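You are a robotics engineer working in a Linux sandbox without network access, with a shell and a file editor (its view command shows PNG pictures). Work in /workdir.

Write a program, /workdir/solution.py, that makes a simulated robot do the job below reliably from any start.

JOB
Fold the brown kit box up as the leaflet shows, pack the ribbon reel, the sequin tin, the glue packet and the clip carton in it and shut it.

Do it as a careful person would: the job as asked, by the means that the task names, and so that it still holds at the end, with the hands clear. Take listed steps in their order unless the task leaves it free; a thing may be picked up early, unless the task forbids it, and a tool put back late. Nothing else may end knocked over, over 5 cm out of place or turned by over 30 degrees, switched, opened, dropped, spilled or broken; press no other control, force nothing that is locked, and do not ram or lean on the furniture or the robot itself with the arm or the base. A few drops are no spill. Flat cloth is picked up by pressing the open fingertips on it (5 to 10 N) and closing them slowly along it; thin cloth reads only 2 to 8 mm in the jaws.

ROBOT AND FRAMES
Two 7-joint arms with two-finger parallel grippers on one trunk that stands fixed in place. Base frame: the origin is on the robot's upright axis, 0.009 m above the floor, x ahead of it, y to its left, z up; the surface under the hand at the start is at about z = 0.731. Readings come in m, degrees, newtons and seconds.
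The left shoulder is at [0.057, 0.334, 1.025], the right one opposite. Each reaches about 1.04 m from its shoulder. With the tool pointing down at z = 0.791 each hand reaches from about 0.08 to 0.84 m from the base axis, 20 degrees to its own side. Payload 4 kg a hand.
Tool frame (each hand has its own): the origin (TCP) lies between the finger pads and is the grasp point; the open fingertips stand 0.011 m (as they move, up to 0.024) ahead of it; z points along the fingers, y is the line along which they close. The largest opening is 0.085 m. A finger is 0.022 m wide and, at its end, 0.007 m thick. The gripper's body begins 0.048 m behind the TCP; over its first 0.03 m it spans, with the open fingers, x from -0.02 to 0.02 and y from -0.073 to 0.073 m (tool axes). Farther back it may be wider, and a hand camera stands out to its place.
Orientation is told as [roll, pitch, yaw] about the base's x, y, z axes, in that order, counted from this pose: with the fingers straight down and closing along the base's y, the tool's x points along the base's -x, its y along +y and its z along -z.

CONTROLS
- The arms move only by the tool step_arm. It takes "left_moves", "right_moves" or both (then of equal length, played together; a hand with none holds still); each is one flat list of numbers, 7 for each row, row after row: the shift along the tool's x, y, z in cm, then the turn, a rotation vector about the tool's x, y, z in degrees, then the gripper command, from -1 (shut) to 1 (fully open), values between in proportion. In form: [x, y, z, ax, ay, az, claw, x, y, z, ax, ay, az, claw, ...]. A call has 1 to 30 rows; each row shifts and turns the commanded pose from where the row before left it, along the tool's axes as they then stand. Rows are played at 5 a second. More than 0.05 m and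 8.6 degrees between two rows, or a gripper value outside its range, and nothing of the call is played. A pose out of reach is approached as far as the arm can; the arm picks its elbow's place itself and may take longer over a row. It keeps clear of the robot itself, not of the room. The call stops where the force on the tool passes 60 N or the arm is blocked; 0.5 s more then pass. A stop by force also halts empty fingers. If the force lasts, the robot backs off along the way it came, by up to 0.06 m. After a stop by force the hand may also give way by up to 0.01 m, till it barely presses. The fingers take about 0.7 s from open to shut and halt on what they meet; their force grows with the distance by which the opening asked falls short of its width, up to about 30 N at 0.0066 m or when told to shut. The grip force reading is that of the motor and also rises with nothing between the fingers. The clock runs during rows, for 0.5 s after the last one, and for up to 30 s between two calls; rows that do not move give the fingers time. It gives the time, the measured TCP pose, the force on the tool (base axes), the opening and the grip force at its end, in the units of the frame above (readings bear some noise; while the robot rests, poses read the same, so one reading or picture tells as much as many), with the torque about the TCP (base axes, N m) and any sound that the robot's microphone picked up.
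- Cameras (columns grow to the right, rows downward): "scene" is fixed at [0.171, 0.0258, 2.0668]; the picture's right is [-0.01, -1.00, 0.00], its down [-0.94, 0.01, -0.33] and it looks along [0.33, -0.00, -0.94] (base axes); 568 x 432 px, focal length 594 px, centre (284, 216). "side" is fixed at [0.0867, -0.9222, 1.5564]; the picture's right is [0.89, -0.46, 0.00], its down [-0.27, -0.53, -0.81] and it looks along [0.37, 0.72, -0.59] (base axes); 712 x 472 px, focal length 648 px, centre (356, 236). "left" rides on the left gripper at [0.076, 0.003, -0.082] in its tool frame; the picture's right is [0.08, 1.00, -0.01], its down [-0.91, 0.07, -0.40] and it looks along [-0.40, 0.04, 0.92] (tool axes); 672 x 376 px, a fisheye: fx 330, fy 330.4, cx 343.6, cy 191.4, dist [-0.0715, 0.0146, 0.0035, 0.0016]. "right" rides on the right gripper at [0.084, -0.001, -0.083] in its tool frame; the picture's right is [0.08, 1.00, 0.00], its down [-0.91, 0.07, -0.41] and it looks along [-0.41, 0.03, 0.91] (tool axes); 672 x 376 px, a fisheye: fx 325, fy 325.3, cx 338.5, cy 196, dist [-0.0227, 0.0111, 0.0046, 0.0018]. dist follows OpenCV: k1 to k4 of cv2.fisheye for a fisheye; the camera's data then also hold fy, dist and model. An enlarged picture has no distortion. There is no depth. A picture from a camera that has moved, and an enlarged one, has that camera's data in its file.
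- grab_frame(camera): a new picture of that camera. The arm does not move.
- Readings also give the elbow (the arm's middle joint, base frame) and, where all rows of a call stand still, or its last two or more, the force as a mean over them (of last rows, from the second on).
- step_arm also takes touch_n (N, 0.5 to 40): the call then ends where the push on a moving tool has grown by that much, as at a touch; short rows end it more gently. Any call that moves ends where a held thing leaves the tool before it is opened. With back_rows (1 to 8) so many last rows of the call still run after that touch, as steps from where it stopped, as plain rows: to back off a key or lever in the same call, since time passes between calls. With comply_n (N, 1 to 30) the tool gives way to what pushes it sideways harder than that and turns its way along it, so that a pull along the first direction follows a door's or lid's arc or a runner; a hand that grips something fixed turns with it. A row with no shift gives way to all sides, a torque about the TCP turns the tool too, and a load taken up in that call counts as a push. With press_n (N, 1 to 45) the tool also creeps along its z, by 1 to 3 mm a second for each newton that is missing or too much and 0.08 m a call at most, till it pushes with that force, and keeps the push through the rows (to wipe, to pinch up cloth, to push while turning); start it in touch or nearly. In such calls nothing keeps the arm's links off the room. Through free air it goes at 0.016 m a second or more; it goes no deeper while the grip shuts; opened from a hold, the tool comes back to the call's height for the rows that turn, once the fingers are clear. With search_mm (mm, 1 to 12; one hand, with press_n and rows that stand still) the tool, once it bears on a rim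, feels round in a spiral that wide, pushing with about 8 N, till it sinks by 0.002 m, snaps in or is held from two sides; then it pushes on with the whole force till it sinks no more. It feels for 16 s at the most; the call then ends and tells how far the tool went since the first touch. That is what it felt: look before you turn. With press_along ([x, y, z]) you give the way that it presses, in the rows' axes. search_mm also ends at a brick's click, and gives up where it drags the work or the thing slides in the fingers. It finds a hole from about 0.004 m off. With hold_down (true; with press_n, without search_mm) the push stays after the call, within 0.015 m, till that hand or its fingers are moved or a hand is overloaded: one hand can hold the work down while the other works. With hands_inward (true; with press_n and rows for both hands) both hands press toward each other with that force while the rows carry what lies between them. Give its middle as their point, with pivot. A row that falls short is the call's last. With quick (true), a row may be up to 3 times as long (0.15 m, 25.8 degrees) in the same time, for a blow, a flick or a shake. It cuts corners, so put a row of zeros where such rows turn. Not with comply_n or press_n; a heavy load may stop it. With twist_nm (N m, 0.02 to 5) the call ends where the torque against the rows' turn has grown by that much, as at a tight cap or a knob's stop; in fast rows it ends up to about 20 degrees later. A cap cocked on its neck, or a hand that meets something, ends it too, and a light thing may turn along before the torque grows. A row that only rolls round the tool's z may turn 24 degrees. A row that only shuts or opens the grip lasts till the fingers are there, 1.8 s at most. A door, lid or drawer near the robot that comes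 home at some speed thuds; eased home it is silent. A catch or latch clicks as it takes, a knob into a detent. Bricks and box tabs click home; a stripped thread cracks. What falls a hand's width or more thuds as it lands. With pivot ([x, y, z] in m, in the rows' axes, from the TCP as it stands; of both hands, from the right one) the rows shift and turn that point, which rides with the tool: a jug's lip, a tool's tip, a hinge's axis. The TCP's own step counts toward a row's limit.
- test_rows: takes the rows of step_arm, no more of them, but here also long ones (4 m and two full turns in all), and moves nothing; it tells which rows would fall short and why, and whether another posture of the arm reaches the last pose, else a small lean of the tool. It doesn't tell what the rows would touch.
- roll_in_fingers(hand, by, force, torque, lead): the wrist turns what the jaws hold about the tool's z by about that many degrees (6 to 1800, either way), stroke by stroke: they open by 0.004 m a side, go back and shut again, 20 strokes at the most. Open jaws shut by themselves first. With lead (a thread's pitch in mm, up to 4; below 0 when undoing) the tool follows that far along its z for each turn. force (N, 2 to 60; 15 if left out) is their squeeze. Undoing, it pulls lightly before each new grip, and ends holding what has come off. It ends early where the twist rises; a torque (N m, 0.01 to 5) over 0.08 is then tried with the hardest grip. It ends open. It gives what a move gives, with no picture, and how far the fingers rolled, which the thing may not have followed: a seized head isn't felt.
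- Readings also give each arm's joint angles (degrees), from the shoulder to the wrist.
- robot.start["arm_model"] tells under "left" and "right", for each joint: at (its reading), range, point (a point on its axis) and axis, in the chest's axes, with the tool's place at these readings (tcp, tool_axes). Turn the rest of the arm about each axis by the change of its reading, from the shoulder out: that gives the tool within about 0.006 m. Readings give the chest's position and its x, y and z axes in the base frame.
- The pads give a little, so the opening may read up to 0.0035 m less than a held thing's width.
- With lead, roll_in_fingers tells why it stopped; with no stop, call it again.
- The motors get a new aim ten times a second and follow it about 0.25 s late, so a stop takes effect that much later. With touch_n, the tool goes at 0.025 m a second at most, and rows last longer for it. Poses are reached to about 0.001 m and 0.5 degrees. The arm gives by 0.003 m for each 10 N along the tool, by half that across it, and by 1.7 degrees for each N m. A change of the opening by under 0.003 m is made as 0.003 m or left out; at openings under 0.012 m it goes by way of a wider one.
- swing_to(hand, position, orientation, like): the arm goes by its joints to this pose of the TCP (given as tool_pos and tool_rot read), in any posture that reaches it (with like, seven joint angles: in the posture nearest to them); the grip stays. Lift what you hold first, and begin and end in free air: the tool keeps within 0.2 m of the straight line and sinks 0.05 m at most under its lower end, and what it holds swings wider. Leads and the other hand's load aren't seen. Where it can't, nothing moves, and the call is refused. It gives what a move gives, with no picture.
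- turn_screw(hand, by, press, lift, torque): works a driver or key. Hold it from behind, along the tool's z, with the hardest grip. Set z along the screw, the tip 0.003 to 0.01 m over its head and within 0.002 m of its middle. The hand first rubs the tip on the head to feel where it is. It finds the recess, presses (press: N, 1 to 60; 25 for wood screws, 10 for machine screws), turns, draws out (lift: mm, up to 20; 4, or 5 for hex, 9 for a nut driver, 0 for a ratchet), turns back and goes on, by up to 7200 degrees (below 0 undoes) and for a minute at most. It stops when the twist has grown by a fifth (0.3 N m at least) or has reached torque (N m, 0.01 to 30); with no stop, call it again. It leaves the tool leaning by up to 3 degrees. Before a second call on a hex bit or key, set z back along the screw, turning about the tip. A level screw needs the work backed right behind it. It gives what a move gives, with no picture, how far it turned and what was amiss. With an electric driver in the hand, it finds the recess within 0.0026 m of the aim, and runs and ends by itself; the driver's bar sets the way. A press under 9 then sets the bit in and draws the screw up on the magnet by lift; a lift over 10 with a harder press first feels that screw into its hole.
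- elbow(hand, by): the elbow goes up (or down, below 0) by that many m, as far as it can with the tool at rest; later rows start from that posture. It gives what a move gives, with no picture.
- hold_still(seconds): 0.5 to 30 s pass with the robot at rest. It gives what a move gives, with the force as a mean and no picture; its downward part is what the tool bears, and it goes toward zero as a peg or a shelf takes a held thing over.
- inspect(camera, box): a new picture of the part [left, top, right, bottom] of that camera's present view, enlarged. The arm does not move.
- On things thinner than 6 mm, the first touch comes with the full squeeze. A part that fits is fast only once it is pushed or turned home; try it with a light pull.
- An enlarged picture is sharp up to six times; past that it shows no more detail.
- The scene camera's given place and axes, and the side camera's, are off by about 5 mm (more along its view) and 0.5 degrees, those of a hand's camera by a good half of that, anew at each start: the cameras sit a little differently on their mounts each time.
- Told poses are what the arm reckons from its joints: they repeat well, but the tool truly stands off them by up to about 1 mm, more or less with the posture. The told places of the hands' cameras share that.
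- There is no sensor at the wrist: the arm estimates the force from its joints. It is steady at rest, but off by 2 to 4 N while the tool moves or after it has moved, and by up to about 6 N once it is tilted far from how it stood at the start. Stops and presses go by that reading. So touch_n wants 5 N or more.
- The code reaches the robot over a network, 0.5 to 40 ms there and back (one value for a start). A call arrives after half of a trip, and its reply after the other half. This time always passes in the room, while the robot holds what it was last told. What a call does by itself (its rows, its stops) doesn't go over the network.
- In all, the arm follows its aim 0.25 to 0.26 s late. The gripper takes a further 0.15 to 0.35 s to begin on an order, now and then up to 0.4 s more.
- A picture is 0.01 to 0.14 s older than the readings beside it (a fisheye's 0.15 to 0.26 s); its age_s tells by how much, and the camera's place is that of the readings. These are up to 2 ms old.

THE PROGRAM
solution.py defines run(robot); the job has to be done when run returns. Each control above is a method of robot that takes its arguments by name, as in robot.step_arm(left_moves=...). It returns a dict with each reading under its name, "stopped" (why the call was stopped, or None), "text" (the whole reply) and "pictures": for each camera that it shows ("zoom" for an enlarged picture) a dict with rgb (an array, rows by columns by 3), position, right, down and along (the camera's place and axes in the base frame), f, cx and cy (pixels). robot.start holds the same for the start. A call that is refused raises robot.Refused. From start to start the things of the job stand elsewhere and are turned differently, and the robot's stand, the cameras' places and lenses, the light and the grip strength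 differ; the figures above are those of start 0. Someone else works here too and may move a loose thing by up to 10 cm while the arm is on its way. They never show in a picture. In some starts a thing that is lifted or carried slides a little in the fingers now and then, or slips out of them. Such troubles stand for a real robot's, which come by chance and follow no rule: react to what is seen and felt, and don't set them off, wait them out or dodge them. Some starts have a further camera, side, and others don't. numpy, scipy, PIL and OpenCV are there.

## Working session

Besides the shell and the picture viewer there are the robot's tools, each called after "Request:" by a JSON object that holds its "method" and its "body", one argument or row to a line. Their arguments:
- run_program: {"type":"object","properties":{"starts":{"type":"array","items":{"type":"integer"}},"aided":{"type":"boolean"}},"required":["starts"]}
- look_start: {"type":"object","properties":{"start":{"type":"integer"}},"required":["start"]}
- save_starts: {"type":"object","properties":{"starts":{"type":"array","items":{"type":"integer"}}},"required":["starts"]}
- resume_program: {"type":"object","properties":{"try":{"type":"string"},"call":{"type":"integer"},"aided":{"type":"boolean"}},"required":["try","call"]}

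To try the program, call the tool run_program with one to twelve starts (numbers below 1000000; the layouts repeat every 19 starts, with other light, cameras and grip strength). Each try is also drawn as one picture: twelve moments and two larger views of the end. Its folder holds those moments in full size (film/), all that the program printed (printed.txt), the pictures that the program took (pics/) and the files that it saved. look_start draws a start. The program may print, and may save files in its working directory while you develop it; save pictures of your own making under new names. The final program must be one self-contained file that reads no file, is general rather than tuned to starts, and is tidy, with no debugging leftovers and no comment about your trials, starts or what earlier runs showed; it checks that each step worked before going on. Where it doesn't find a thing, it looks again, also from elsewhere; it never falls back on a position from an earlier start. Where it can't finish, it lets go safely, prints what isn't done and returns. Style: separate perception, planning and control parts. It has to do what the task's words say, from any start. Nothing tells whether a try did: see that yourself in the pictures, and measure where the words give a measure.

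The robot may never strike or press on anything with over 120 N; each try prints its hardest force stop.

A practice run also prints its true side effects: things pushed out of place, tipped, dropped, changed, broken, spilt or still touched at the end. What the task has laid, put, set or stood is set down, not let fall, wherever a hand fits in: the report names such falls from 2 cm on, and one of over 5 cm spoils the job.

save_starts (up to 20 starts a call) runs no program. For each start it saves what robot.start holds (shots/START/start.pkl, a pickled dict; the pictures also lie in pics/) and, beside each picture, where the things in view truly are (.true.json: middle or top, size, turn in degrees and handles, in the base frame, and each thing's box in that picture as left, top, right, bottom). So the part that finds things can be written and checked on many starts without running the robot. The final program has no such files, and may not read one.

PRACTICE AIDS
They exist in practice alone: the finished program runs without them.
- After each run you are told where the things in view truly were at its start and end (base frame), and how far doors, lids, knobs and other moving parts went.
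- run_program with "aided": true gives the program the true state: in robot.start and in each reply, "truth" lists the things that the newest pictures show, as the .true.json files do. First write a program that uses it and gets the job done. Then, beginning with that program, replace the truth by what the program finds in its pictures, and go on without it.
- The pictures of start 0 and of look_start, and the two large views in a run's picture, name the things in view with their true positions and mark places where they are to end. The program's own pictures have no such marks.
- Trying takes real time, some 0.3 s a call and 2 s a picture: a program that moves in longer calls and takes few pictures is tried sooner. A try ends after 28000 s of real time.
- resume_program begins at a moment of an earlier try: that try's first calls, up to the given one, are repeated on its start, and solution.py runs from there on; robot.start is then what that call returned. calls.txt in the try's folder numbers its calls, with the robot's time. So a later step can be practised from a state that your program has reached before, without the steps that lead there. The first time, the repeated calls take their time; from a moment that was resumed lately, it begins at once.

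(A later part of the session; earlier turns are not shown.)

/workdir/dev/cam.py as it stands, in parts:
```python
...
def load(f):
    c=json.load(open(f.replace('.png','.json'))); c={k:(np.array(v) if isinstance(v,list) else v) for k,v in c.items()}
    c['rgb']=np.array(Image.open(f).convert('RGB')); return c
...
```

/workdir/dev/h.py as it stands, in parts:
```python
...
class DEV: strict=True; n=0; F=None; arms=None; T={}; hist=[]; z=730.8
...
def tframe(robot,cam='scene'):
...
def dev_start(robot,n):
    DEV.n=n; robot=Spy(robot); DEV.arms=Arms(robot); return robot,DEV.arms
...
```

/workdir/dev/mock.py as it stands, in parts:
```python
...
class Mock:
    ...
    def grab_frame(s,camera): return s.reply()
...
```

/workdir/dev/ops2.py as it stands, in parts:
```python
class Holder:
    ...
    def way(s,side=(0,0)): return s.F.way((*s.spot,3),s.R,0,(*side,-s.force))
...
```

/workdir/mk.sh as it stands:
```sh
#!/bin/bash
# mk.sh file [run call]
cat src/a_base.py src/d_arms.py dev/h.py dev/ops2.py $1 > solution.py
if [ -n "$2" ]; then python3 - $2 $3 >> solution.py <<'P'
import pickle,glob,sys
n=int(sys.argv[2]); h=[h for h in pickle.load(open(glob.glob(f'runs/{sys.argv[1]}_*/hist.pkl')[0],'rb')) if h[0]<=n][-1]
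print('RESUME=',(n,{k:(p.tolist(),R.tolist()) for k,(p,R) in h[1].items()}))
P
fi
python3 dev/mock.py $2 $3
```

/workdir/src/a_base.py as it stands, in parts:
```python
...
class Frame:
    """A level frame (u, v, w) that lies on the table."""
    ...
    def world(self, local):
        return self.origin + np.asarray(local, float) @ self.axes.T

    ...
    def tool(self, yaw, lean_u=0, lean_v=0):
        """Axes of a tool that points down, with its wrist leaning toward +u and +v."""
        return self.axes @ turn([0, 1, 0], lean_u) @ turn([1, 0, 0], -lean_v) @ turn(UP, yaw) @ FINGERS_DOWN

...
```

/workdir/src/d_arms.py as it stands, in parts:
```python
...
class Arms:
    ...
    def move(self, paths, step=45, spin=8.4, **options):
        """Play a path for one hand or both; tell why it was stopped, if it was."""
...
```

View /workdir/pics/a.png

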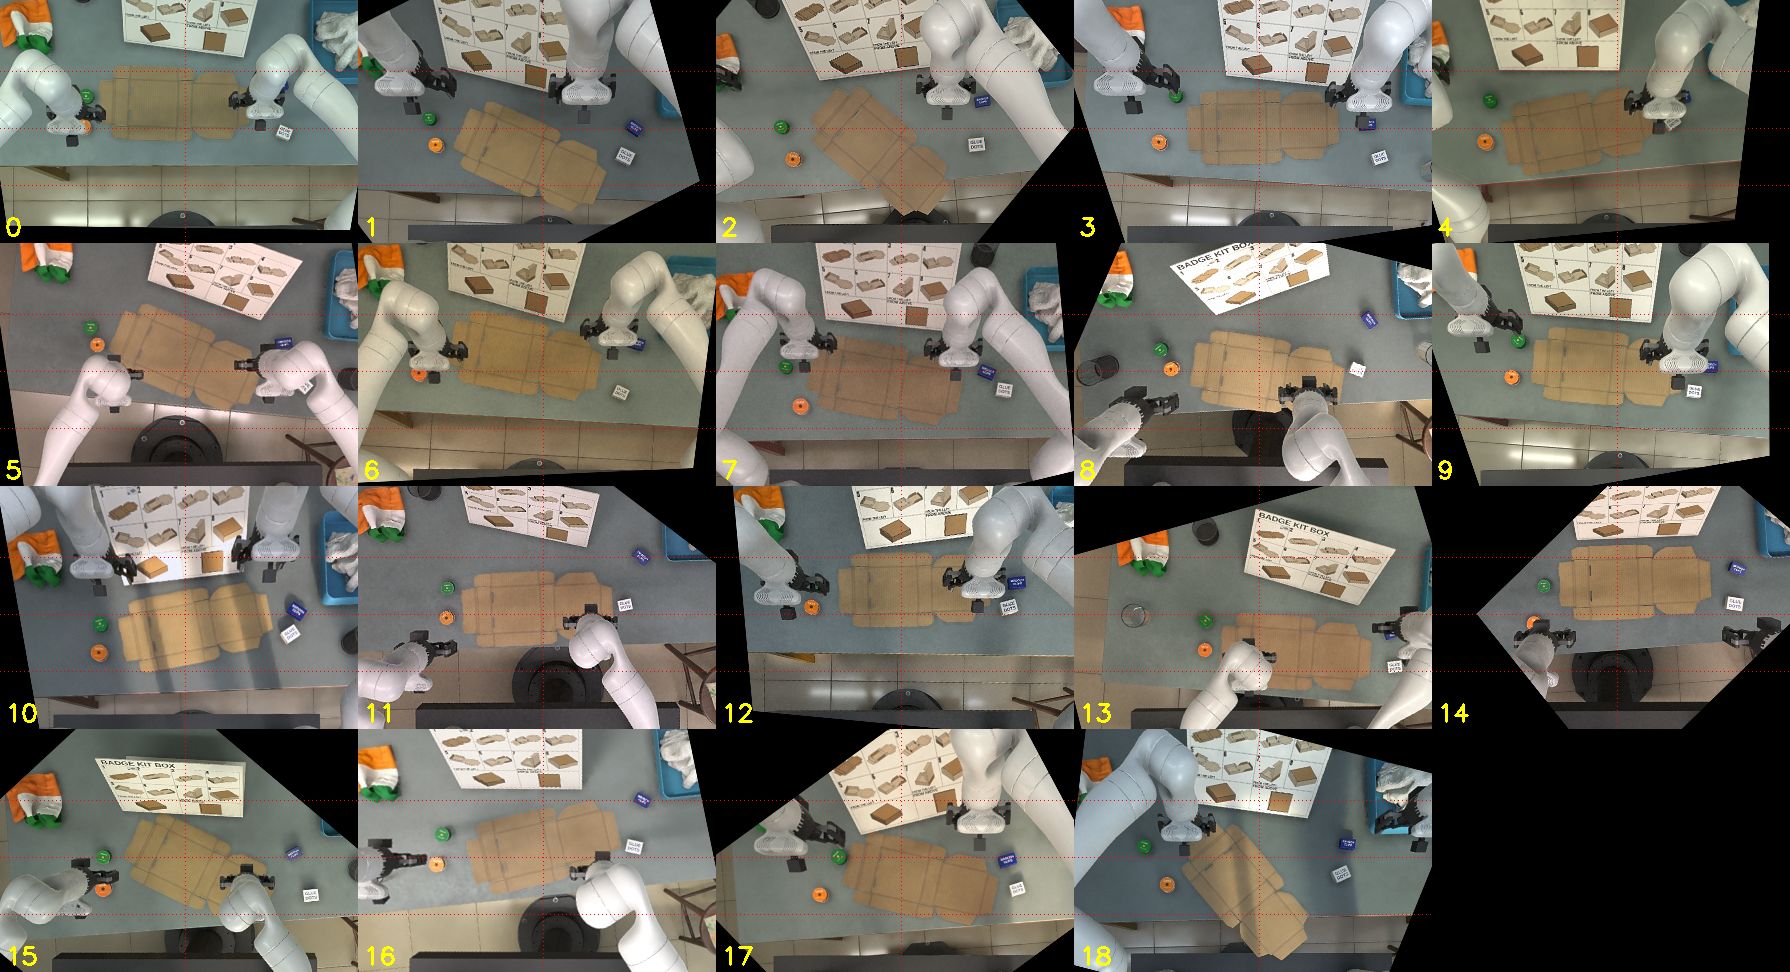

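```bash
cd /workdir && cat > dev/e16.py <<'E'
def run(robot):
    robot,A=dev_start(robot,0); out=[]
    def shot(c):
        r=robot.grab_frame(camera=c); out.append((c,r)); pickle.dump(out,open('shots.pkl','wb'))
    G=Frame(0,0,735,0)
    A.move({'left':[G.way((400,520,270),G.tool(0))]*3,'right':[G.way((400,-520,270),G.tool(0))]*3})
    shot('scene'); shot('left'); shot('right')
    DEV.F=Frame(500,50,735,0); DEV.z=735; F=tframe(robot,None)
    x,y,_=F.world((0,-60,0)); x=np.clip(x,400,520)
    for yaw,z in((0,210),(135,150),(270,180)):
        A.move({'left':[G.way((x,y+140,z),G.tool(yaw))]*3,'right':[G.way((x,y-140,z),G.tool(-yaw))]*3})
        shot('left'); shot('right')
E
./mk.sh dev/e16.py
```

```text
mock ok: calls 13 time 14
```

Request:
{"method": "run_program", "body": {
  "starts": [20,21,24,27,29,32,33,37],
  "aided": true
}}

```text
start 20: the program crashed; ended at 8 s after 8 calls; force stops 0; side effects: none; picture: runs/045_start20/film.png
truly, at the start (base frame, m): brown kit box middle [0.425, 0.105, 0.735], turned 156.0 degrees; ribbon reel middle [0.437, 0.362, 0.742], turned -88.0 degrees; brown kit box inside top [0.424, 0.103, 0.736], turned 156.0 degrees; sequin tin middle [0.529, 0.384, 0.744], turned -91.0 degrees; glue packet middle [0.398, -0.291, 0.744], turned -116.0 degrees; clip carton middle [0.497, -0.324, 0.743], turned -125.0 degrees; brown kit box left lid wing middle [0.425, -0.134, 0.735], turned to 0.0 degrees (shut 90.0, open 0.0); brown kit box inner wall middle [0.491, 0.256, 0.735], turned to 0.0 degrees (shut 90.0, open 0.0); brown kit box left back ear middle [0.477, -0.038, 0.735], turned to 0.0 degrees (shut 90.0, open 0.0); brown kit box wall top middle [0.48, 0.232, 0.735], turned to -0.0 degrees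 (shut 90.0, open 0.0); brown kit box front wall middle [0.469, 0.206, 0.735], turned to -0.0 degrees (shut 90.0, open 0.0); brown kit box right front ear middle [0.373, 0.25, 0.735], turned to -0.0 degrees (shut 90.0, open 0.0); brown kit box left front ear middle [0.567, 0.166, 0.735], turned to -0.0 degrees (shut 90.0, open 0.0); brown kit box lid middle [0.338, -0.093, 0.735], turned to -0.0 degrees (shut 90.0, open 0.0); brown kit box back wall middle [0.381, 0.003, 0.735], turned to -0.0 degrees (shut 90.0, open 0.0); brown kit box left side middle [0.522, 0.063, 0.735], turned to -0.0 degrees (shut 90.0, open 0.0)
truly, at the end (base frame, m): brown kit box middle [0.425, 0.105, 0.735], turned 156.0 degrees; ribbon reel middle [0.437, 0.362, 0.742], turned -88.0 degrees; brown kit box inside top [0.424, 0.103, 0.736], turned 156.0 degrees; sequin tin middle [0.529, 0.384, 0.744], turned -91.0 degrees; glue packet middle [0.398, -0.291, 0.744], turned -116.0 degrees; clip carton middle [0.497, -0.324, 0.743], turned -125.0 degrees; brown kit box left lid wing middle [0.425, -0.134, 0.735], turned to 0.0 degrees (shut 90.0, open 0.0); brown kit box lid middle [0.338, -0.093, 0.735], turned to -0.0 degrees (shut 90.0, open 0.0); brown kit box right front ear middle [0.373, 0.25, 0.735], turned to -0.0 degrees (shut 90.0, open 0.0); brown kit box front wall middle [0.469, 0.206, 0.735], turned to -0.0 degrees (shut 90.0, open 0.0); brown kit box right side middle [0.328, 0.147, 0.735], turned to 0.0 degrees (shut 90.0, open 0.0); brown kit box left back ear middle [0.477, -0.038, 0.735], turned to 0.0 degrees (shut 90.0, open 0.0); brown kit box wall top middle [0.48, 0.232, 0.735], turned to -0.0 degrees (shut 90.0, open 0.0); brown kit box back wall middle [0.381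, 0.003, 0.735], turned to -0.0 degrees (shut 90.0, open 0.0); brown kit box inner wall middle [0.491, 0.256, 0.735], turned to 0.0 degrees (shut 90.0, open 0.0); brown kit box lid flap middle [0.298, -0.186, 0.735], turned to 0.0 degrees (shut 90.0, open 0.0)
truly, parts that move: brown kit box left lid wing turns from 90 (shut) to 0 (open) degrees: 0 at the start, 0 to 0 on the way, 0 at the end; brown kit box inner wall turns from 90 (shut) to 0 (open) degrees: 0 at the start, 0 to 0 on the way, 0 at the end; brown kit box left back ear turns from 90 (shut) to 0 (open) degrees: 0 at the start, 0 to 0 on the way, 0 at the end; brown kit box wall top turns from 90 (shut) to 0 (open) degrees: -0 at the start, -0 to -0 on the way, -0 at the end; brown kit box front wall turns from 90 (shut) to 0 (open) degrees: -0 at the start, -0 to -0 on the way, -0 at the end; brown kit box right front ear turns from 90 (shut) to 0 (open) degrees: -0 at the start, -0 to -0 on the way, -0 at the end; brown kit box left front ear turns from 90 (shut) to 0 (open) degrees: -0 at the start, -0 to -0 on the way, -0 at the end; brown kit box lid turns from 90 (shut) to 0 (open) degrees: -0 at the start, -0 to -0 on the way, -0 at the end
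Traceback (most recent call last):
  File "solution.py", line 426, in run
    A.move({'left':[G.way((x,y+140,z),G.tool(yaw))]*3,'right':[G.way((x,y-140,z),G.tool(-yaw))]*3})
    ~~~~~~^^^^^^^^^^^^^^^^^^^^^^^^^^^^^^^^^^^^^^^^^^^^^^^^^^^^^^^^^^^^^^^^^^^^^^^^^^^^^^^^^^^^^^^^^
  File "solution.py", line 148, in move
    raise Trouble('a pose was out of reach')
<run_path>.Trouble: a pose was out of reach

start 21: the program crashed; ended at 9 s after 8 calls; force stops 0; side effects: none; picture: runs/045_start21/film.png
truly, at the start (base frame, m): brown kit box middle [0.464, 0.129, 0.75], turned 139.0 degrees; ribbon reel middle [0.392, 0.374, 0.757], turned -100.0 degrees; brown kit box inside top [0.463, 0.127, 0.751], turned 139.0 degrees; sequin tin middle [0.503, 0.413, 0.758], turned -72.0 degrees; glue packet middle [0.439, -0.256, 0.758], turned -85.0 degrees; clip carton middle [0.59, -0.278, 0.757], turned -80.0 degrees; brown kit box inner wall middle [0.572, 0.254, 0.75], turned to 0.0 degrees (shut 90.0, open 0.0); brown kit box wall top middle [0.554, 0.233, 0.75], turned to -0.0 degrees (shut 90.0, open 0.0); brown kit box front wall middle [0.536, 0.213, 0.75], turned to -0.0 degrees (shut 90.0, open 0.0); brown kit box right front ear middle [0.457, 0.283, 0.75], turned to -0.0 degrees (shut 90.0, open 0.0); brown kit box left front ear middle [0.617, 0.145, 0.75], turned to -0.0 degrees (shut 90.0, open 0.0); brown kit box left lid wing middle [0.393, -0.1, 0.75], turned to 0.0 degrees (shut 90.0, open 0.0); brown kit box right side middle [0.384, 0.198, 0.75], turned to 0.0 degrees (shut 90.0, open 0.0); brown kit box left back ear middle [0.472, -0.024, 0.75], turned to 0.0 degrees (shut 90.0, open 0.0); box leaflet middle [0.787, 0.088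, 0.881], turned -83.0 degrees; brown kit box lid middle [0.323, -0.035, 0.75], turned to -0.0 degrees (shut 90.0, open 0.0)
truly, at the end (base frame, m): brown kit box middle [0.464, 0.129, 0.75], turned 139.0 degrees; ribbon reel middle [0.392, 0.374, 0.757], turned -100.0 degrees; brown kit box inside top [0.463, 0.127, 0.751], turned 139.0 degrees; sequin tin middle [0.503, 0.413, 0.758], turned -72.0 degrees; glue packet middle [0.439, -0.256, 0.758], turned -85.0 degrees; clip carton middle [0.59, -0.278, 0.757], turned -80.0 degrees; brown kit box left lid wing middle [0.393, -0.1, 0.75], turned to 0.0 degrees (shut 90.0, open 0.0); brown kit box left back ear middle [0.472, -0.024, 0.75], turned to 0.0 degrees (shut 90.0, open 0.0); brown kit box right side middle [0.384, 0.198, 0.75], turned to 0.0 degrees (shut 90.0, open 0.0); brown kit box right front ear middle [0.457, 0.283, 0.75], turned to -0.0 degrees (shut 90.0, open 0.0); brown kit box lid middle [0.323, -0.035, 0.75], turned to -0.0 degrees (shut 90.0, open 0.0); brown kit box back wall middle [0.392, 0.045, 0.75], turned to -0.0 degrees (shut 90.0, open 0.0); brown kit box front wall middle [0.536, 0.213, 0.75], turned to -0.0 degrees (shut 90.0, open 0.0); brown kit box wall top middle [0.554, 0.233, 0.75], turned to -0.0 degrees (shut 90.0, open 0.0); brown kit box inner wall middle [0.572, 0.254, 0.75], turned to 0.0 degrees (shut 90.0, open 0.0); brown kit box right back ear middle [0.312, 0.114, 0.75], turned to 0.0 degrees (shut 90.0, open 0.0)
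truly, parts that move: brown kit box inner wall turns from 90 (shut) to 0 (open) degrees: 0 at the start, 0 to 0 on the way, 0 at the end; brown kit box wall top turns from 90 (shut) to 0 (open) degrees: -0 at the start, -0 to -0 on the way, -0 at the end; brown kit box front wall turns from 90 (shut) to 0 (open) degrees: -0 at the start, -0 to -0 on the way, -0 at the end; brown kit box right front ear turns from 90 (shut) to 0 (open) degrees: -0 at the start, -0 to -0 on the way, -0 at the end; brown kit box left front ear turns from 90 (shut) to 0 (open) degrees: -0 at the start, -0 to -0 on the way, -0 at the end; brown kit box left lid wing turns from 90 (shut) to 0 (open) degrees: 0 at the start, 0 to 0 on the way, 0 at the end; brown kit box right side turns from 90 (shut) to 0 (open) degrees: 0 at the start, 0 to 0 on the way, 0 at the end; brown kit box left back ear turns from 90 (shut) to 0 (open) degrees: 0 at the start, 0 to 0 on the way, 0 at the end
Traceback (most recent call last):
  File "solution.py", line 426, in run
    A.move({'left':[G.way((x,y+140,z),G.tool(yaw))]*3,'right':[G.way((x,y-140,z),G.tool(-yaw))]*3})
    ~~~~~~^^^^^^^^^^^^^^^^^^^^^^^^^^^^^^^^^^^^^^^^^^^^^^^^^^^^^^^^^^^^^^^^^^^^^^^^^^^^^^^^^^^^^^^^^
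  File "solution.py", line 148, in move
    raise Trouble('a pose was out of reach')
<run_path>.Trouble: a pose was out of reach

start 24: the program ran to its end; ended at 15 s after 13 calls; force stops 0; side effects: none; picture: runs/045_start24/film.png
truly, at the start (base frame, m): brown kit box middle [0.566, 0.078, 0.733], turned 157.0 degrees; ribbon reel middle [0.589, 0.318, 0.74], turned -81.0 degrees; brown kit box inside top [0.565, 0.077, 0.734], turned 157.0 degrees; sequin tin middle [0.649, 0.34, 0.742], turned -97.0 degrees; glue packet middle [0.446, -0.397, 0.74], turned -134.0 degrees; clip carton middle [0.59, -0.331, 0.74], turned -83.0 degrees; brown kit box left lid wing middle [0.568, -0.161, 0.733], turned to 0.0 degrees (shut 90.0, open 0.0); brown kit box lid middle [0.481, -0.121, 0.733], turned to 0.0 degrees (shut 90.0, open 0.0); brown kit box lid flap middle [0.442, -0.214, 0.733], turned to 0.0 degrees (shut 90.0, open 0.0); brown kit box right lid wing middle [0.392, -0.086, 0.733], turned to 0.0 degrees (shut 90.0, open 0.0); brown kit box back wall middle [0.523, -0.024, 0.733], turned to -0.0 degrees (shut 90.0, open 0.0); brown kit box left back ear middle [0.62, -0.065, 0.733], turned to 0.0 degrees (shut 90.0, open 0.0); brown kit box right back ear middle [0.426, 0.018, 0.733], turned to 0.0 degrees (shut 90.0, open 0.0); brown kit box right front ear middle [0.513, 0.223, 0.733], turned to -0.0 degrees (shut 90.0, open 0.0); brown kit box right side middle [0.469, 0.12, 0.733], turned to 0.0 degrees (shut 90.0, open 0.0); brown kit box left side middle [0.663, 0.037, 0.733], turned to 0.0 degrees (shut 90.0, open 0.0)
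truly, at the end (base frame, m): brown kit box middle [0.566, 0.078, 0.733], turned 157.0 degrees; ribbon reel middle [0.589, 0.318, 0.74], turned -81.0 degrees; brown kit box inside top [0.565, 0.077, 0.734], turned 157.0 degrees; sequin tin middle [0.649, 0.34, 0.742], turned -97.0 degrees; glue packet middle [0.446, -0.397, 0.74], turned -134.0 degrees; clip carton middle [0.59, -0.331, 0.74], turned -83.0 degrees; brown kit box lid middle [0.481, -0.121, 0.733], turned to 0.0 degrees (shut 90.0, open 0.0); brown kit box right side middle [0.469, 0.12, 0.733], turned to 0.0 degrees (shut 90.0, open 0.0); brown kit box left lid wing middle [0.568, -0.161, 0.733], turned to 0.0 degrees (shut 90.0, open 0.0); brown kit box lid flap middle [0.442, -0.214, 0.733], turned to 0.0 degrees (shut 90.0, open 0.0); brown kit box right front ear middle [0.513, 0.223, 0.733], turned to -0.0 degrees (shut 90.0, open 0.0); brown kit box front wall middle [0.609, 0.18, 0.733], turned to -0.0 degrees (shut 90.0, open 0.0); brown kit box right lid wing middle [0.392, -0.086, 0.733], turned to 0.0 degrees (shut 90.0, open 0.0); brown kit box back wall middle [0.523, -0.024, 0.733], turned to -0.0 degrees (shut 90.0, open 0.0); brown kit box right back ear middle [0.426, 0.018, 0.733], turned to 0.0 degrees (shut 90.0, open 0.0); brown kit box wall top middle [0.62, 0.205, 0.733], turned to -0.0 degrees (shut 90.0, open 0.0)
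truly, parts that move: brown kit box left lid wing turns from 90 (shut) to 0 (open) degrees: 0 at the start, 0 to 0 on the way, 0 at the end; brown kit box lid turns from 90 (shut) to 0 (open) degrees: 0 at the start, 0 to 0 on the way, 0 at the end; brown kit box lid flap turns from 90 (shut) to 0 (open) degrees: 0 at the start, 0 to 0 on the way, 0 at the end; brown kit box right lid wing turns from 90 (shut) to 0 (open) degrees: 0 at the start, 0 to 0 on the way, 0 at the end; brown kit box back wall turns from 90 (shut) to 0 (open) degrees: -0 at the start, -0 to -0 on the way, -0 at the end; brown kit box left back ear turns from 90 (shut) to 0 (open) degrees: 0 at the start, 0 to 0 on the way, 0 at the end; brown kit box right back ear turns from 90 (shut) to 0 (open) degrees: 0 at the start, 0 to 0 on the way, 0 at the end; brown kit box right front ear turns from 90 (shut) to 0 (open) degrees: -0 at the start, -0 to -0 on the way, -0 at the end

start 27: the program ran to its end; ended at 15 s after 13 calls; force stops 0; side effects: none; picture: runs/045_start27/film.png
truly, at the start (base frame, m): brown kit box middle [0.495, 0.039, 0.74], turned 172.0 degrees; ribbon reel middle [0.504, 0.297, 0.748], turned -71.0 degrees; brown kit box inside top [0.494, 0.037, 0.742], turned 172.0 degrees; sequin tin middle [0.57, 0.335, 0.749], turned -51.0 degrees; glue packet middle [0.51, -0.346, 0.749], turned -110.0 degrees; clip carton middle [0.681, -0.387, 0.748], turned -143.0 degrees; brown kit box inner wall middle [0.517, 0.202, 0.74], turned to 0.0 degrees (shut 90.0, open 0.0); brown kit box wall top middle [0.513, 0.175, 0.74], turned to -0.0 degrees (shut 90.0, open 0.0); brown kit box front wall middle [0.509, 0.148, 0.74], turned to -0.0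 degrees (shut 90.0, open 0.0); brown kit box right front ear middle [0.405, 0.164, 0.74], turned to -0.0 degrees (shut 90.0, open 0.0); brown kit box lid middle [0.466, -0.176, 0.74], turned to -0.0 degrees (shut 90.0, open 0.0); brown kit box left front ear middle [0.614, 0.136, 0.74], turned to -0.0 degrees (shut 90.0, open 0.0); brown kit box right lid wing middle [0.371, -0.166, 0.74], turned to 0.0 degrees (shut 90.0, open 0.0); brown kit box back wall middle [0.48, -0.071, 0.74], turned to -0.0 degrees (shut 90.0, open 0.0); brown kit box right back ear middle [0.375, -0.057, 0.74], turned to 0.0 degrees (shut 90.0, open 0.0); brown kit box lid flap middle [0.453, -0.276, 0.74], turned to 0.0 degrees (shut 90.0, open 0.0)
truly, at the end (base frame, m): brown kit box middle [0.495, 0.039, 0.74], turned 172.0 degrees; ribbon reel middle [0.504, 0.297, 0.748], turned -71.0 degrees; brown kit box inside top [0.494, 0.037, 0.742], turned 172.0 degrees; sequin tin middle [0.57, 0.335, 0.749], turned -51.0 degrees; glue packet middle [0.51, -0.346, 0.749], turned -110.0 degrees; clip carton middle [0.681, -0.387, 0.748], turned -143.0 degrees; brown kit box front wall middle [0.509, 0.148, 0.74], turned to -0.0 degrees (shut 90.0, open 0.0); brown kit box lid middle [0.466, -0.176, 0.74], turned to -0.0 degrees (shut 90.0, open 0.0); brown kit box wall top middle [0.513, 0.175, 0.74], turned to -0.0 degrees (shut 90.0, open 0.0); brown kit box inner wall middle [0.517, 0.202, 0.74], turned to 0.0 degrees (shut 90.0, open 0.0); brown kit box left lid wing middle [0.56, -0.192, 0.74], turned to 0.0 degrees (shut 90.0, open 0.0); brown kit box back wall middle [0.48, -0.071, 0.74], turned to -0.0 degrees (shut 90.0, open 0.0); brown kit box right front ear middle [0.405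, 0.164, 0.74], turned to -0.0 degrees (shut 90.0, open 0.0); brown kit box left back ear middle [0.585, -0.085, 0.74], turned to 0.0 degrees (shut 90.0, open 0.0); brown kit box left front ear middle [0.614, 0.136, 0.74], turned to -0.0 degrees (shut 90.0, open 0.0); brown kit box right lid wing middle [0.371, -0.166, 0.74], turned to 0.0 degrees (shut 90.0, open 0.0)
truly, parts that move: brown kit box inner wall turns from 90 (shut) to 0 (open) degrees: 0 at the start, 0 to 0 on the way, 0 at the end; brown kit box wall top turns from 90 (shut) to 0 (open) degrees: -0 at the start, -0 to -0 on the way, -0 at the end; brown kit box front wall turns from 90 (shut) to 0 (open) degrees: -0 at the start, -0 to -0 on the way, -0 at the end; brown kit box right front ear turns from 90 (shut) to 0 (open) degrees: -0 at the start, -0 to -0 on the way, -0 at the end; brown kit box lid turns from 90 (shut) to 0 (open) degrees: -0 at the start, -0 to -0 on the way, -0 at the end; brown kit box left front ear turns from 90 (shut) to 0 (open) degrees: -0 at the start, -0 to -0 on the way, -0 at the end; brown kit box right lid wing turns from 90 (shut) to 0 (open) degrees: 0 at the start, 0 to 0 on the way, 0 at the end; brown kit box back wall turns from 90 (shut) to 0 (open) degrees: -0 at the start, -0 to -0 on the way, -0 at the end

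start 29: the program ran to its end; ended at 15 s after 13 calls; force stops 0; side effects: none; picture: runs/045_start29/film.png
truly, at the start (base frame, m): brown kit box middle [0.458, 0.04, 0.735], turned -169.0 degrees; ribbon reel middle [0.376, 0.302, 0.742], turned -94.0 degrees; brown kit box inside top [0.459, 0.039, 0.737], turned -169.0 degrees; sequin tin middle [0.474, 0.297, 0.744], turned -74.0 degrees; glue packet middle [0.438, -0.36, 0.744], turned -56.0 degrees; clip carton middle [0.518, -0.384, 0.742], turned -125.0 degrees; brown kit box lid flap middle [0.517, -0.271, 0.735], turned to 0.0 degrees (shut 90.0, open 0.0); brown kit box lid middle [0.498, -0.172, 0.735], turned to 0.0 degrees (shut 90.0, open 0.0); brown kit box left lid wing middle [0.593, -0.158, 0.735], turned to 0.0 degrees (shut 90.0, open 0.0); brown kit box right lid wing middle [0.405, -0.193, 0.735], turned to 0.0 degrees (shut 90.0, open 0.0); brown kit box left front ear middle [0.541, 0.17, 0.735], turned to -0.0 degrees (shut 90.0, open 0.0); brown kit box inner wall middle [0.428, 0.203, 0.735], turned to 0.0 degrees (shut 90.0, open 0.0); brown kit box wall top middle [0.433, 0.176, 0.735], turned to -0.0 degrees (shut 90.0, open 0.0); brown kit box front wall middle [0.438, 0.149, 0.735], turned to -0.0 degrees (shut 90.0, open 0.0); brown kit box left side middle [0.562, 0.06, 0.735], turned to 0.0 degrees (shut 90.0, open 0.0); brown kit box back wall middle [0.479, -0.068, 0.735], turned to -0.0 degrees (shut 90.0, open 0.0)
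truly, at the end (base frame, m): brown kit box middle [0.458, 0.04, 0.735], turned -169.0 degrees; ribbon reel middle [0.376, 0.302, 0.742], turned -94.0 degrees; brown kit box inside top [0.459, 0.039, 0.737], turned -169.0 degrees; sequin tin middle [0.474, 0.297, 0.744], turned -74.0 degrees; glue packet middle [0.438, -0.36, 0.744], turned -56.0 degrees; clip carton middle [0.518, -0.384, 0.742], turned -125.0 degrees; brown kit box lid middle [0.498, -0.172, 0.735], turned to 0.0 degrees (shut 90.0, open 0.0); brown kit box left front ear middle [0.541, 0.17, 0.735], turned to -0.0 degrees (shut 90.0, open 0.0); brown kit box front wall middle [0.438, 0.149, 0.735], turned to -0.0 degrees (shut 90.0, open 0.0); brown kit box wall top middle [0.433, 0.176, 0.735], turned to -0.0 degrees (shut 90.0, open 0.0); brown kit box back wall middle [0.479, -0.068, 0.735], turned to -0.0 degrees (shut 90.0, open 0.0); brown kit box left lid wing middle [0.593, -0.158, 0.735], turned to 0.0 degrees (shut 90.0, open 0.0); brown kit box left side middle [0.562, 0.06, 0.735], turned to 0.0 degrees (shut 90.0, open 0.0); brown kit box inner wall middle [0.428, 0.203, 0.735], turned to 0.0 degrees (shut 90.0, open 0.0); brown kit box right lid wing middle [0.405, -0.193, 0.735], turned to 0.0 degrees (shut 90.0, open 0.0); brown kit box lid flap middle [0.517, -0.271, 0.735], turned to 0.0 degrees (shut 90.0, open 0.0)
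truly, parts that move: brown kit box lid flap turns from 90 (shut) to 0 (open) degrees: 0 at the start, 0 to 0 on the way, 0 at the end; brown kit box lid turns from 90 (shut) to 0 (open) degrees: 0 at the start, 0 to 0 on the way, 0 at the end; brown kit box left lid wing turns from 90 (shut) to 0 (open) degrees: 0 at the start, 0 to 0 on the way, 0 at the end; brown kit box right lid wing turns from 90 (shut) to 0 (open) degrees: 0 at the start, 0 to 0 on the way, 0 at the end; brown kit box left front ear turns from 90 (shut) to 0 (open) degrees: -0 at the start, -0 to -0 on the way, -0 at the end; brown kit box inner wall turns from 90 (shut) to 0 (open) degrees: 0 at the start, 0 to 0 on the way, 0 at the end; brown kit box wall top turns from 90 (shut) to 0 (open) degrees: -0 at the start, -0 to -0 on the way, -0 at the end; brown kit box front wall turns from 90 (shut) to 0 (open) degrees: -0 at the start, -0 to -0 on the way, -0 at the end

start 32: the program crashed; ended at 8 s after 8 calls; force stops 0; side effects: none; picture: runs/045_start32/film.png
truly, at the start (base frame, m): brown kit box middle [0.373, -0.049, 0.748], turned 175.0 degrees; ribbon reel middle [0.38, 0.196, 0.756], turned -91.0 degrees; brown kit box inside top [0.373, -0.05, 0.749], turned 175.0 degrees; sequin tin middle [0.483, 0.193, 0.756], turned -134.0 degrees; glue packet middle [0.317, -0.467, 0.756], turned -84.0 degrees; clip carton middle [0.434, -0.461, 0.755], turned -71.0 degrees; brown kit box lid flap middle [0.347, -0.365, 0.748], turned to 0.0 degrees (shut 90.0, open 0.0); brown kit box left front ear middle [0.487, 0.055, 0.748], turned to -0.0 degrees (shut 90.0, open 0.0); brown kit box wall top middle [0.384, 0.089, 0.748], turned to -0.0 degrees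 (shut 90.0, open 0.0); brown kit box inner wall middle [0.386, 0.116, 0.748], turned to 0.0 degrees (shut 90.0, open 0.0); brown kit box front wall middle [0.382, 0.062, 0.748], turned to -0.0 degrees (shut 90.0, open 0.0); brown kit box left lid wing middle [0.45, -0.275, 0.748], turned to 0.0 degrees (shut 90.0, open 0.0); brown kit box lid middle [0.355, -0.264, 0.748], turned to 0.0 degrees (shut 90.0, open 0.0); brown kit box left side middle [0.478, -0.057, 0.748], turned to 0.0 degrees (shut 90.0, open 0.0); brown kit box right front ear middle [0.277, 0.072, 0.748], turned to -0.0 degrees (shut 90.0, open 0.0); brown kit box right lid wing middle [0.259, -0.259, 0.748], turned to 0.0 degrees (shut 90.0, open 0.0)
truly, at the end (base frame, m): brown kit box middle [0.373, -0.049, 0.748], turned 175.0 degrees; ribbon reel middle [0.38, 0.196, 0.756], turned -91.0 degrees; brown kit box inside top [0.373, -0.05, 0.749], turned 175.0 degrees; sequin tin middle [0.483, 0.193, 0.756], turned -134.0 degrees; glue packet middle [0.317, -0.467, 0.756], turned -84.0 degrees; clip carton middle [0.434, -0.461, 0.755], turned -71.0 degrees; brown kit box left back ear middle [0.469, -0.167, 0.748], turned to 0.0 degrees (shut 90.0, open 0.0); brown kit box left front ear middle [0.487, 0.055, 0.748], turned to -0.0 degrees (shut 90.0, open 0.0); box leaflet middle [0.685, -0.171, 0.879], turned -107.0 degrees; brown kit box left side middle [0.478, -0.057, 0.748], turned to 0.0 degrees (shut 90.0, open 0.0); brown kit box inner wall middle [0.386, 0.116, 0.748], turned to 0.0 degrees (shut 90.0, open 0.0); brown kit box wall top middle [0.384, 0.089, 0.748], turned to -0.0 degrees (shut 90.0, open 0.0); brown kit box front wall middle [0.382, 0.062, 0.748], turned to -0.0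 degrees (shut 90.0, open 0.0); brown kit box left lid wing middle [0.45, -0.275, 0.748], turned to 0.0 degrees (shut 90.0, open 0.0); brown kit box back wall middle [0.364, -0.159, 0.748], turned to -0.0 degrees (shut 90.0, open 0.0); brown kit box lid middle [0.355, -0.264, 0.748], turned to 0.0 degrees (shut 90.0, open 0.0)
truly, parts that move: brown kit box lid flap turns from 90 (shut) to 0 (open) degrees: 0 at the start, 0 to 0 on the way, 0 at the end; brown kit box left front ear turns from 90 (shut) to 0 (open) degrees: -0 at the start, -0 to -0 on the way, -0 at the end; brown kit box wall top turns from 90 (shut) to 0 (open) degrees: -0 at the start, -0 to -0 on the way, -0 at the end; brown kit box inner wall turns from 90 (shut) to 0 (open) degrees: 0 at the start, 0 to 0 on the way, 0 at the end; brown kit box front wall turns from 90 (shut) to 0 (open) degrees: -0 at the start, -0 to -0 on the way, -0 at the end; brown kit box left lid wing turns from 90 (shut) to 0 (open) degrees: 0 at the start, 0 to 0 on the way, 0 at the end; brown kit box lid turns from 90 (shut) to 0 (open) degrees: 0 at the start, 0 to 0 on the way, 0 at the end; brown kit box left side turns from 90 (shut) to 0 (open) degrees: 0 at the start, 0 to 0 on the way, 0 at the end
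Traceback (most recent call last):
  File "solution.py", line 426, in run
    A.move({'left':[G.way((x,y+140,z),G.tool(yaw))]*3,'right':[G.way((x,y-140,z),G.tool(-yaw))]*3})
    ~~~~~~^^^^^^^^^^^^^^^^^^^^^^^^^^^^^^^^^^^^^^^^^^^^^^^^^^^^^^^^^^^^^^^^^^^^^^^^^^^^^^^^^^^^^^^^^
  File "solution.py", line 148, in move
    raise Trouble('a pose was out of reach')
<run_path>.Trouble: a pose was out of reach

start 33: the program ran to its end; ended at 15 s after 13 calls; force stops 0; side effects: none; picture: runs/045_start33/film.png
truly, at the start (base frame, m): brown kit box middle [0.609, 0.018, 0.734], turned -178.0 degrees; ribbon reel middle [0.469, 0.291, 0.741], turned -111.0 degrees; brown kit box inside top [0.609, 0.016, 0.736], turned -178.0 degrees; sequin tin middle [0.599, 0.257, 0.742], turned -81.0 degrees; glue packet middle [0.536, -0.398, 0.742], turned -99.0 degrees; clip carton middle [0.656, -0.409, 0.742], turned -111.0 degrees; brown kit box right front ear middle [0.5, 0.127, 0.734], turned to -0.0 degrees (shut 90.0, open 0.0); brown kit box inner wall middle [0.604, 0.183, 0.734], turned to 0.0 degrees (shut 90.0, open 0.0); brown kit box wall top middle [0.604, 0.156, 0.734], turned to -0.0 degrees (shut 90.0, open 0.0); brown kit box front wall middle [0.605, 0.128, 0.734], turned to -0.0 degrees (shut 90.0, open 0.0); brown kit box right side middle [0.503, 0.014, 0.734], turned to 0.0 degrees (shut 90.0, open 0.0); brown kit box right lid wing middle [0.52, -0.205, 0.734], turned to 0.0 degrees (shut 90.0, open 0.0); brown kit box left front ear middle [0.711, 0.133, 0.734], turned to -0.0 degrees (shut 90.0, open 0.0); brown kit box lid flap middle [0.618, -0.299, 0.734], turned to 0.0 degrees (shut 90.0, open 0.0); brown kit box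 lid middle [0.615, -0.198, 0.734], turned to 0.0 degrees (shut 90.0, open 0.0); brown kit box right back ear middle [0.507, -0.096, 0.734], turned to 0.0 degrees (shut 90.0, open 0.0)
truly, at the end (base frame, m): brown kit box middle [0.609, 0.018, 0.734], turned -178.0 degrees; ribbon reel middle [0.469, 0.291, 0.741], turned -111.0 degrees; brown kit box inside top [0.609, 0.016, 0.736], turned -178.0 degrees; sequin tin middle [0.599, 0.257, 0.742], turned -81.0 degrees; glue packet middle [0.536, -0.398, 0.742], turned -99.0 degrees; clip carton middle [0.656, -0.409, 0.742], turned -111.0 degrees; brown kit box right front ear middle [0.5, 0.127, 0.734], turned to -0.0 degrees (shut 90.0, open 0.0); brown kit box right back ear middle [0.507, -0.096, 0.734], turned to 0.0 degrees (shut 90.0, open 0.0); brown kit box right lid wing middle [0.52, -0.205, 0.734], turned to 0.0 degrees (shut 90.0, open 0.0); brown kit box front wall middle [0.605, 0.128, 0.734], turned to -0.0 degrees (shut 90.0, open 0.0); brown kit box wall top middle [0.604, 0.156, 0.734], turned to -0.0 degrees (shut 90.0, open 0.0); brown kit box right side middle [0.503, 0.014, 0.734], turned to 0.0 degrees (shut 90.0, open 0.0); brown kit box inner wall middle [0.604, 0.183, 0.734], turned to 0.0 degrees (shut 90.0, open 0.0); brown kit box lid middle [0.615, -0.198, 0.734], turned to 0.0 degrees (shut 90.0, open 0.0); brown kit box back wall middle [0.612, -0.093, 0.734], turned to -0.0 degrees (shut 90.0, open 0.0); brown kit box lid flap middle [0.618, -0.299, 0.734], turned to 0.0 degrees (shut 90.0, open 0.0)
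truly, parts that move: brown kit box right front ear turns from 90 (shut) to 0 (open) degrees: -0 at the start, -0 to -0 on the way, -0 at the end; brown kit box inner wall turns from 90 (shut) to 0 (open) degrees: 0 at the start, 0 to 0 on the way, 0 at the end; brown kit box wall top turns from 90 (shut) to 0 (open) degrees: -0 at the start, -0 to -0 on the way, -0 at the end; brown kit box front wall turns from 90 (shut) to 0 (open) degrees: -0 at the start, -0 to -0 on the way, -0 at the end; brown kit box right side turns from 90 (shut) to 0 (open) degrees: 0 at the start, 0 to 0 on the way, 0 at the end; brown kit box right lid wing turns from 90 (shut) to 0 (open) degrees: 0 at the start, 0 to 0 on the way, 0 at the end; brown kit box left front ear turns from 90 (shut) to 0 (open) degrees: -0 at the start, -0 to -0 on the way, -0 at the end; brown kit box lid flap turns from 90 (shut) to 0 (open) degrees: 0 at the start, 0 to 0 on the way, 0 at the end

start 37: the program crashed; ended at 7 s after 8 calls; force stops 0; side effects: none; picture: runs/045_start37/film.png
truly, at the start (base frame, m): brown kit box middle [0.434, 0.099, 0.744], turned 130.0 degrees; ribbon reel middle [0.403, 0.329, 0.751], turned -93.0 degrees; brown kit box inside top [0.433, 0.098, 0.745], turned 130.0 degrees; sequin tin middle [0.537, 0.41, 0.753], turned -107.0 degrees; glue packet middle [0.438, -0.278, 0.752], turned -66.0 degrees; clip carton middle [0.544, -0.301, 0.751], turned -97.0 degrees; brown kit box right front ear middle [0.453, 0.252, 0.744], turned to 0.0 degrees (shut 90.0, open 0.0); brown kit box inner wall middle [0.561, 0.205, 0.744], turned to 0.0 degrees (shut 90.0, open 0.0); white t-shirt middle [0.732, -0.494, 0.781], its own corners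 (two of the hem, then the upper outer ends) [[0.731, -0.432, 0.748], [0.736, -0.496, 0.748], [0.639, -0.536, 0.747], [0.809, -0.444, 0.748]], the middle of its top edge [0.731, -0.585, 0.75], 19% lying open; brown kit box wall top middle [0.54, 0.188, 0.744], turned to -0.0 degrees (shut 90.0, open 0.0); laundry tray middle [0.727, -0.494, 0.771], turned -89.0 degrees; brown kit box front wall middle [0.519, 0.17, 0.744], turned to -0.0 degrees (shut 90.0, open 0.0); brown kit box left lid wing middle [0.328, -0.115, 0.744], turned to 0.0 degrees (shut 90.0, open 0.0); brown kit box left back ear middle [0.418, -0.053, 0.744], turned to 0.0 degrees (shut 90.0, open 0.0); flag middle [0.739, 0.598, 0.761], its own corners [[0.713, 0.522, 0.747], [0.68, 0.617, 0.743], [0.683, 0.683, 0.743], [0.836, 0.567, 0.744]], 36% lying open; brown kit box right side middle [0.367, 0.18, 0.744], turned to 0.0 degrees (shut 90.0, open 0.0)
truly, at the end (base frame, m): brown kit box middle [0.434, 0.099, 0.744], turned 130.0 degrees; ribbon reel middle [0.403, 0.329, 0.751], turned -93.0 degrees; brown kit box inside top [0.433, 0.098, 0.745], turned 130.0 degrees; sequin tin middle [0.537, 0.41, 0.753], turned -107.0 degrees; glue packet middle [0.438, -0.278, 0.752], turned -66.0 degrees; clip carton middle [0.544, -0.301, 0.751], turned -97.0 degrees; brown kit box left back ear middle [0.418, -0.053, 0.744], turned to 0.0 degrees (shut 90.0, open 0.0); brown kit box right side middle [0.367, 0.18, 0.744], turned to 0.0 degrees (shut 90.0, open 0.0); brown kit box left lid wing middle [0.328, -0.115, 0.744], turned to 0.0 degrees (shut 90.0, open 0.0); brown kit box right front ear middle [0.453, 0.252, 0.744], turned to 0.0 degrees (shut 90.0, open 0.0); brown kit box back wall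 middle [0.35, 0.028, 0.744], turned to -0.0 degrees (shut 90.0, open 0.0); brown kit box front wall middle [0.519, 0.17, 0.744], turned to -0.0 degrees (shut 90.0, open 0.0); brown kit box lid middle [0.269, -0.04, 0.744], turned to -0.0 degrees (shut 90.0, open 0.0); brown kit box left side middle [0.502, 0.018, 0.744], turned to -0.0 degrees (shut 90.0, open 0.0); brown kit box wall top middle [0.54, 0.188, 0.744], turned to -0.0 degrees (shut 90.0, open 0.0); brown kit box right back ear middle [0.282, 0.109, 0.744], turned to 0.0 degrees (shut 90.0, open 0.0)
truly, parts that move: brown kit box right front ear turns from 90 (shut) to 0 (open) degrees: 0 at the start, 0 to 0 on the way, 0 at the end; brown kit box inner wall turns from 90 (shut) to 0 (open) degrees: 0 at the start, 0 to 0 on the way, 0 at the end; brown kit box wall top turns from 90 (shut) to 0 (open) degrees: -0 at the start, -0 to -0 on the way, -0 at the end; brown kit box front wall turns from 90 (shut) to 0 (open) degrees: -0 at the start, -0 to -0 on the way, -0 at the end; brown kit box left lid wing turns from 90 (shut) to 0 (open) degrees: 0 at the start, 0 to 0 on the way, 0 at the end; brown kit box left back ear turns from 90 (shut) to 0 (open) degrees: 0 at the start, 0 to 0 on the way, 0 at the end; brown kit box right side turns from 90 (shut) to 0 (open) degrees: 0 at the start, 0 to 0 on the way, 0 at the end; brown kit box back wall turns from 90 (shut) to 0 (open) degrees: -0 at the start, -0 to -0 on the way, -0 at the end
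Traceback (most recent call last):
  File "solution.py", line 426, in run
    A.move({'left':[G.way((x,y+140,z),G.tool(yaw))]*3,'right':[G.way((x,y-140,z),G.tool(-yaw))]*3})
    ~~~~~~^^^^^^^^^^^^^^^^^^^^^^^^^^^^^^^^^^^^^^^^^^^^^^^^^^^^^^^^^^^^^^^^^^^^^^^^^^^^^^^^^^^^^^^^^
  File "solution.py", line 148, in move
    raise Trouble('a pose was out of reach')
<run_path>.Trouble: a pose was out of reach
```

```bash
cd /workdir && python3 - <<'E'
import pickle,numpy as np
for s in(20,21,32,37,24):
    H=pickle.load(open(f'runs/045_start{s}/hist.pkl','rb'))
    for n,aim,r in H:
        print(s,n,np.round(r['left_tool_pos'],2),round(r['left_tool_rot'][2]),np.round(r['left_joint angles']).astype(int),np.round(r['right_tool_pos'],2),round(r['right_tool_rot'][2]),np.round(r['right_joint angles']).astype(int))
    print([l for l in r['text'].split('\n') if not l.startswith(('left_','right_','chest','time'))][:2])
d=pickle.load(open('shots/0/start.pkl','rb')); m=d['arm_model']['left']; print(m)
E
ls -la --time-style=full-iso runs/045_*/log.txt | cut -c30-
```

```text
20 1 [0.4  0.52 1.03] 0 [  16   18   60   97  -16   74 -133] [ 0.4  -0.52  1.03] 0 [-80  33 -81  94  33  81 175]
20 5 [0.4  0.19 0.97] 0 [  74   23   70  108  -24   66 -175] [ 0.4  -0.09  0.97] 0 [ -7  34 -67  97  33  72 112]
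20 8 [0.4  0.19 0.95] 51 [  66   77  127  111  -62  117 -175] [ 0.4  -0.09  0.94] -56 [  1  30 -51  99  25  63  65]
['left hand out of reach, approached as far as the arm can: row 7 (row 7: joint 6, 7 at its end (1 is at the shoulder); short by 0.002 m and 4.0 degrees)', "left joints allow a turn about the tool's z of: [360.0, 0.0]"]
21 1 [0.4  0.52 1.03] 0 [  13   16   56   97  -14   74 -135] [ 0.4  -0.52  1.03] 0 [-80  33 -81  94  33  81 175]
21 5 [0.42 0.22 0.97] 0 [  59   20   57  106  -18   64 -176] [ 0.42 -0.06  0.97] 0 [  0  38 -62  90  34  74 113]
21 8 [0.42 0.22 0.94] 55 [  60   77  126  109  -64  117 -175] [ 0.42 -0.06  0.94] -64 [  8  33 -44  93  25  65  57]
['left hand out of reach, approached as far as the arm can: row 8 (row 8: joint 6, 7 at its end (1 is at the shoulder); short by 0.004 m and 8.0 degrees)', "left joints allow a turn about the tool's z of: [360.0, 0.0]"]
32 1 [0.4  0.52 1.03] 0 [-80  33 -80  94  33  81 176] [ 0.4  -0.52  1.03] 0 [  23   23   74   97  -22   77 -125]
32 5 [0.5  0.13 0.97] 0 [-10  42 -63  84  38  77 125] [ 0.5  -0.15  0.97] 0 [  61   39   69   88  -37   78 -169]
32 8 [0.5  0.13 0.95] 40 [ -6  39 -53  86  32  72  90] [ 0.5  -0.15  0.95] -32 [  60   76  118   90  -74  118 -175]
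['right hand out of reach, approached as far as the arm can: row 5 (row 5: joint 6, 7 at its end (1 is at the shoulder); short by 0.003 m and 7.0 degrees)', "left joints allow a turn about the tool's z of: [110.0, -330.0]"]
37 1 [0.4  0.52 1.03] 0 [  21   21   69   97  -20   76 -128] [ 0.4  -0.52  1.03] 0 [-80  36 -85  94  36  84 172]
37 5 [0.4  0.2  0.97] 0 [  78   30   85  109  -32   71 -163] [ 0.4  -0.08  0.97] 0 [ -5  35 -67  96  34  72 112]
37 8 [0.4  0.2  0.94] 54 [  65   77  127  112  -61  118 -175] [ 0.4  -0.08  0.94] -64 [  4  30 -48  99  24  63  57]
['left hand out of reach, approached as far as the arm can: row 8 (row 8: joint 6, 7 at its end (1 is at the shoulder); short by 0.003 m and 8.0 degrees)', "left joints allow a turn about the tool's z of: [360.0, 0.0]"]
24 1 [0.4  0.52 1.03] 0 [-79  33 -80  94  33  82 175] [ 0.4  -0.52  1.03] 0 [-80  34 -83  94  34  82 174]
24 5 [0.5  0.13 0.97] 0 [-10  42 -63  84  37  78 124] [ 0.5  -0.15  0.97] 0 [-14  42 -65  86  38  77 126]
24 8 [0.5  0.13 0.91] 135 [  8  34 -26  90  17  60   6] [ 0.5  -0.15  0.91] -135 [  4  33 -28  92  18  59   8]
24 11 [0.5  0.13 0.94] -90 [  29   29    7   88   -4   63 -111] [ 0.5  -0.15  0.94] 90 [  26   28    5   91   -3   62 -110]
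["left joints allow a turn about the tool's z of: [340.0, -110.0]", "right joints allow a turn about the tool's z of: [120.0, -340.0]"]
{'at': [-40.03, 33.7, -75.09, 93.45, 33.18, 78.8, 140.51], 'range': [[-175.0, 175.0], [-126.0, 126.0], [-175.0, 175.0], [2.0, 145.0], [-175.0, 175.0], [-117.0, 117.0], [-175.0, 175.0]], 'point': [[0.06, 0.33, -0.1284], [0.0565, 0.3341, 0.0], [0.1418, 0.4141, 0.175], [0.2283, 0.4846, 0.3535], [0.3835, 0.3502, 0.3168], [0.4638, 0.2841, 0.2964], [0.464, 0.284, 0.1289]], 'axis': [[0.0, 0.0, -1.0], [-0.6432, 0.7657, 0.0], [0.4248, 0.3568, 0.832], [0.4502, 0.7141, -0.5362], [0.7584, -0.6227, -0.1925], [0.6347, 0.7727, 0.001], [0.002, -0.0003, -1.0]], 'slides': [False, False, False, False, False, False, False], 'tcp': [0.4643, 0.2839, -0.0131], 'tool_axes': [[-1.0, -0.0016, -0.002], [-0.0016, 1.0, -0.0003], [0.002, -0.0003, -1.0]]}
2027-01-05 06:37:14.512093713 +0000 runs/045_start20/log.txt
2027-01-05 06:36:18.067409968 +0000 runs/045_start21/log.txt
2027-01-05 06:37:33.154043665 +0000 runs/045_start24/log.txt
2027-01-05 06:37:37.114043810 +0000 runs/045_start27/log.txt
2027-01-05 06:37:31.882043618 +0000 runs/045_start29/log.txt
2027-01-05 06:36:20.401252399 +0000 runs/045_start32/log.txt
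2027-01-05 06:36:33.222041474 +0000 runs/045_start33/log.txt
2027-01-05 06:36:17.378305229 +0000 runs/045_start37/log.txt
```

```bash
cd /workdir
python3 - <<'E'
import pickle,numpy as np,cv2
from PIL import Image
rows=[]
for s in(24,29,33):
    S=pickle.load(open(f'runs/045_start{s}/shots.pkl','rb'))
    ims=[cv2.resize(r['pictures'][c]['rgb'],(420,250),interpolation=cv2.INTER_AREA) for c,r in S]
    rows.append(np.hstack([ims[i] for i in(0,3,6,7)]))
rows.append(np.hstack([cv2.resize(pickle.load(open(f'runs/045_start{s}/shots.pkl','rb'))[0][1]['pictures']['scene']['rgb'],(420,300),interpolation=cv2.INTER_AREA) for s in (20,27,32,37)]))
Image.fromarray(np.vstack(rows)).save('pics/a.png')
print({k:v for k,v in S[3][1]['pictures']['left'].items() if k!='rgb'})
E
```

```text
{'position': array([0.414 , 0.1334, 1.054 ]), 'right': array([-0.0787,  0.9967,  0.0245]), 'down': array([0.9262, 0.064 , 0.3716]), 'along': array([ 0.3687,  0.0519, -0.9281]), 'f': 305.5, 'cx': 343.6, 'cy': 194.7, 'fy': 305.9, 'dist': array([-0.0399,  0.0155,  0.0018,  0.0016]), 'model': 'fisheye', 'age_s': 0.189}
```

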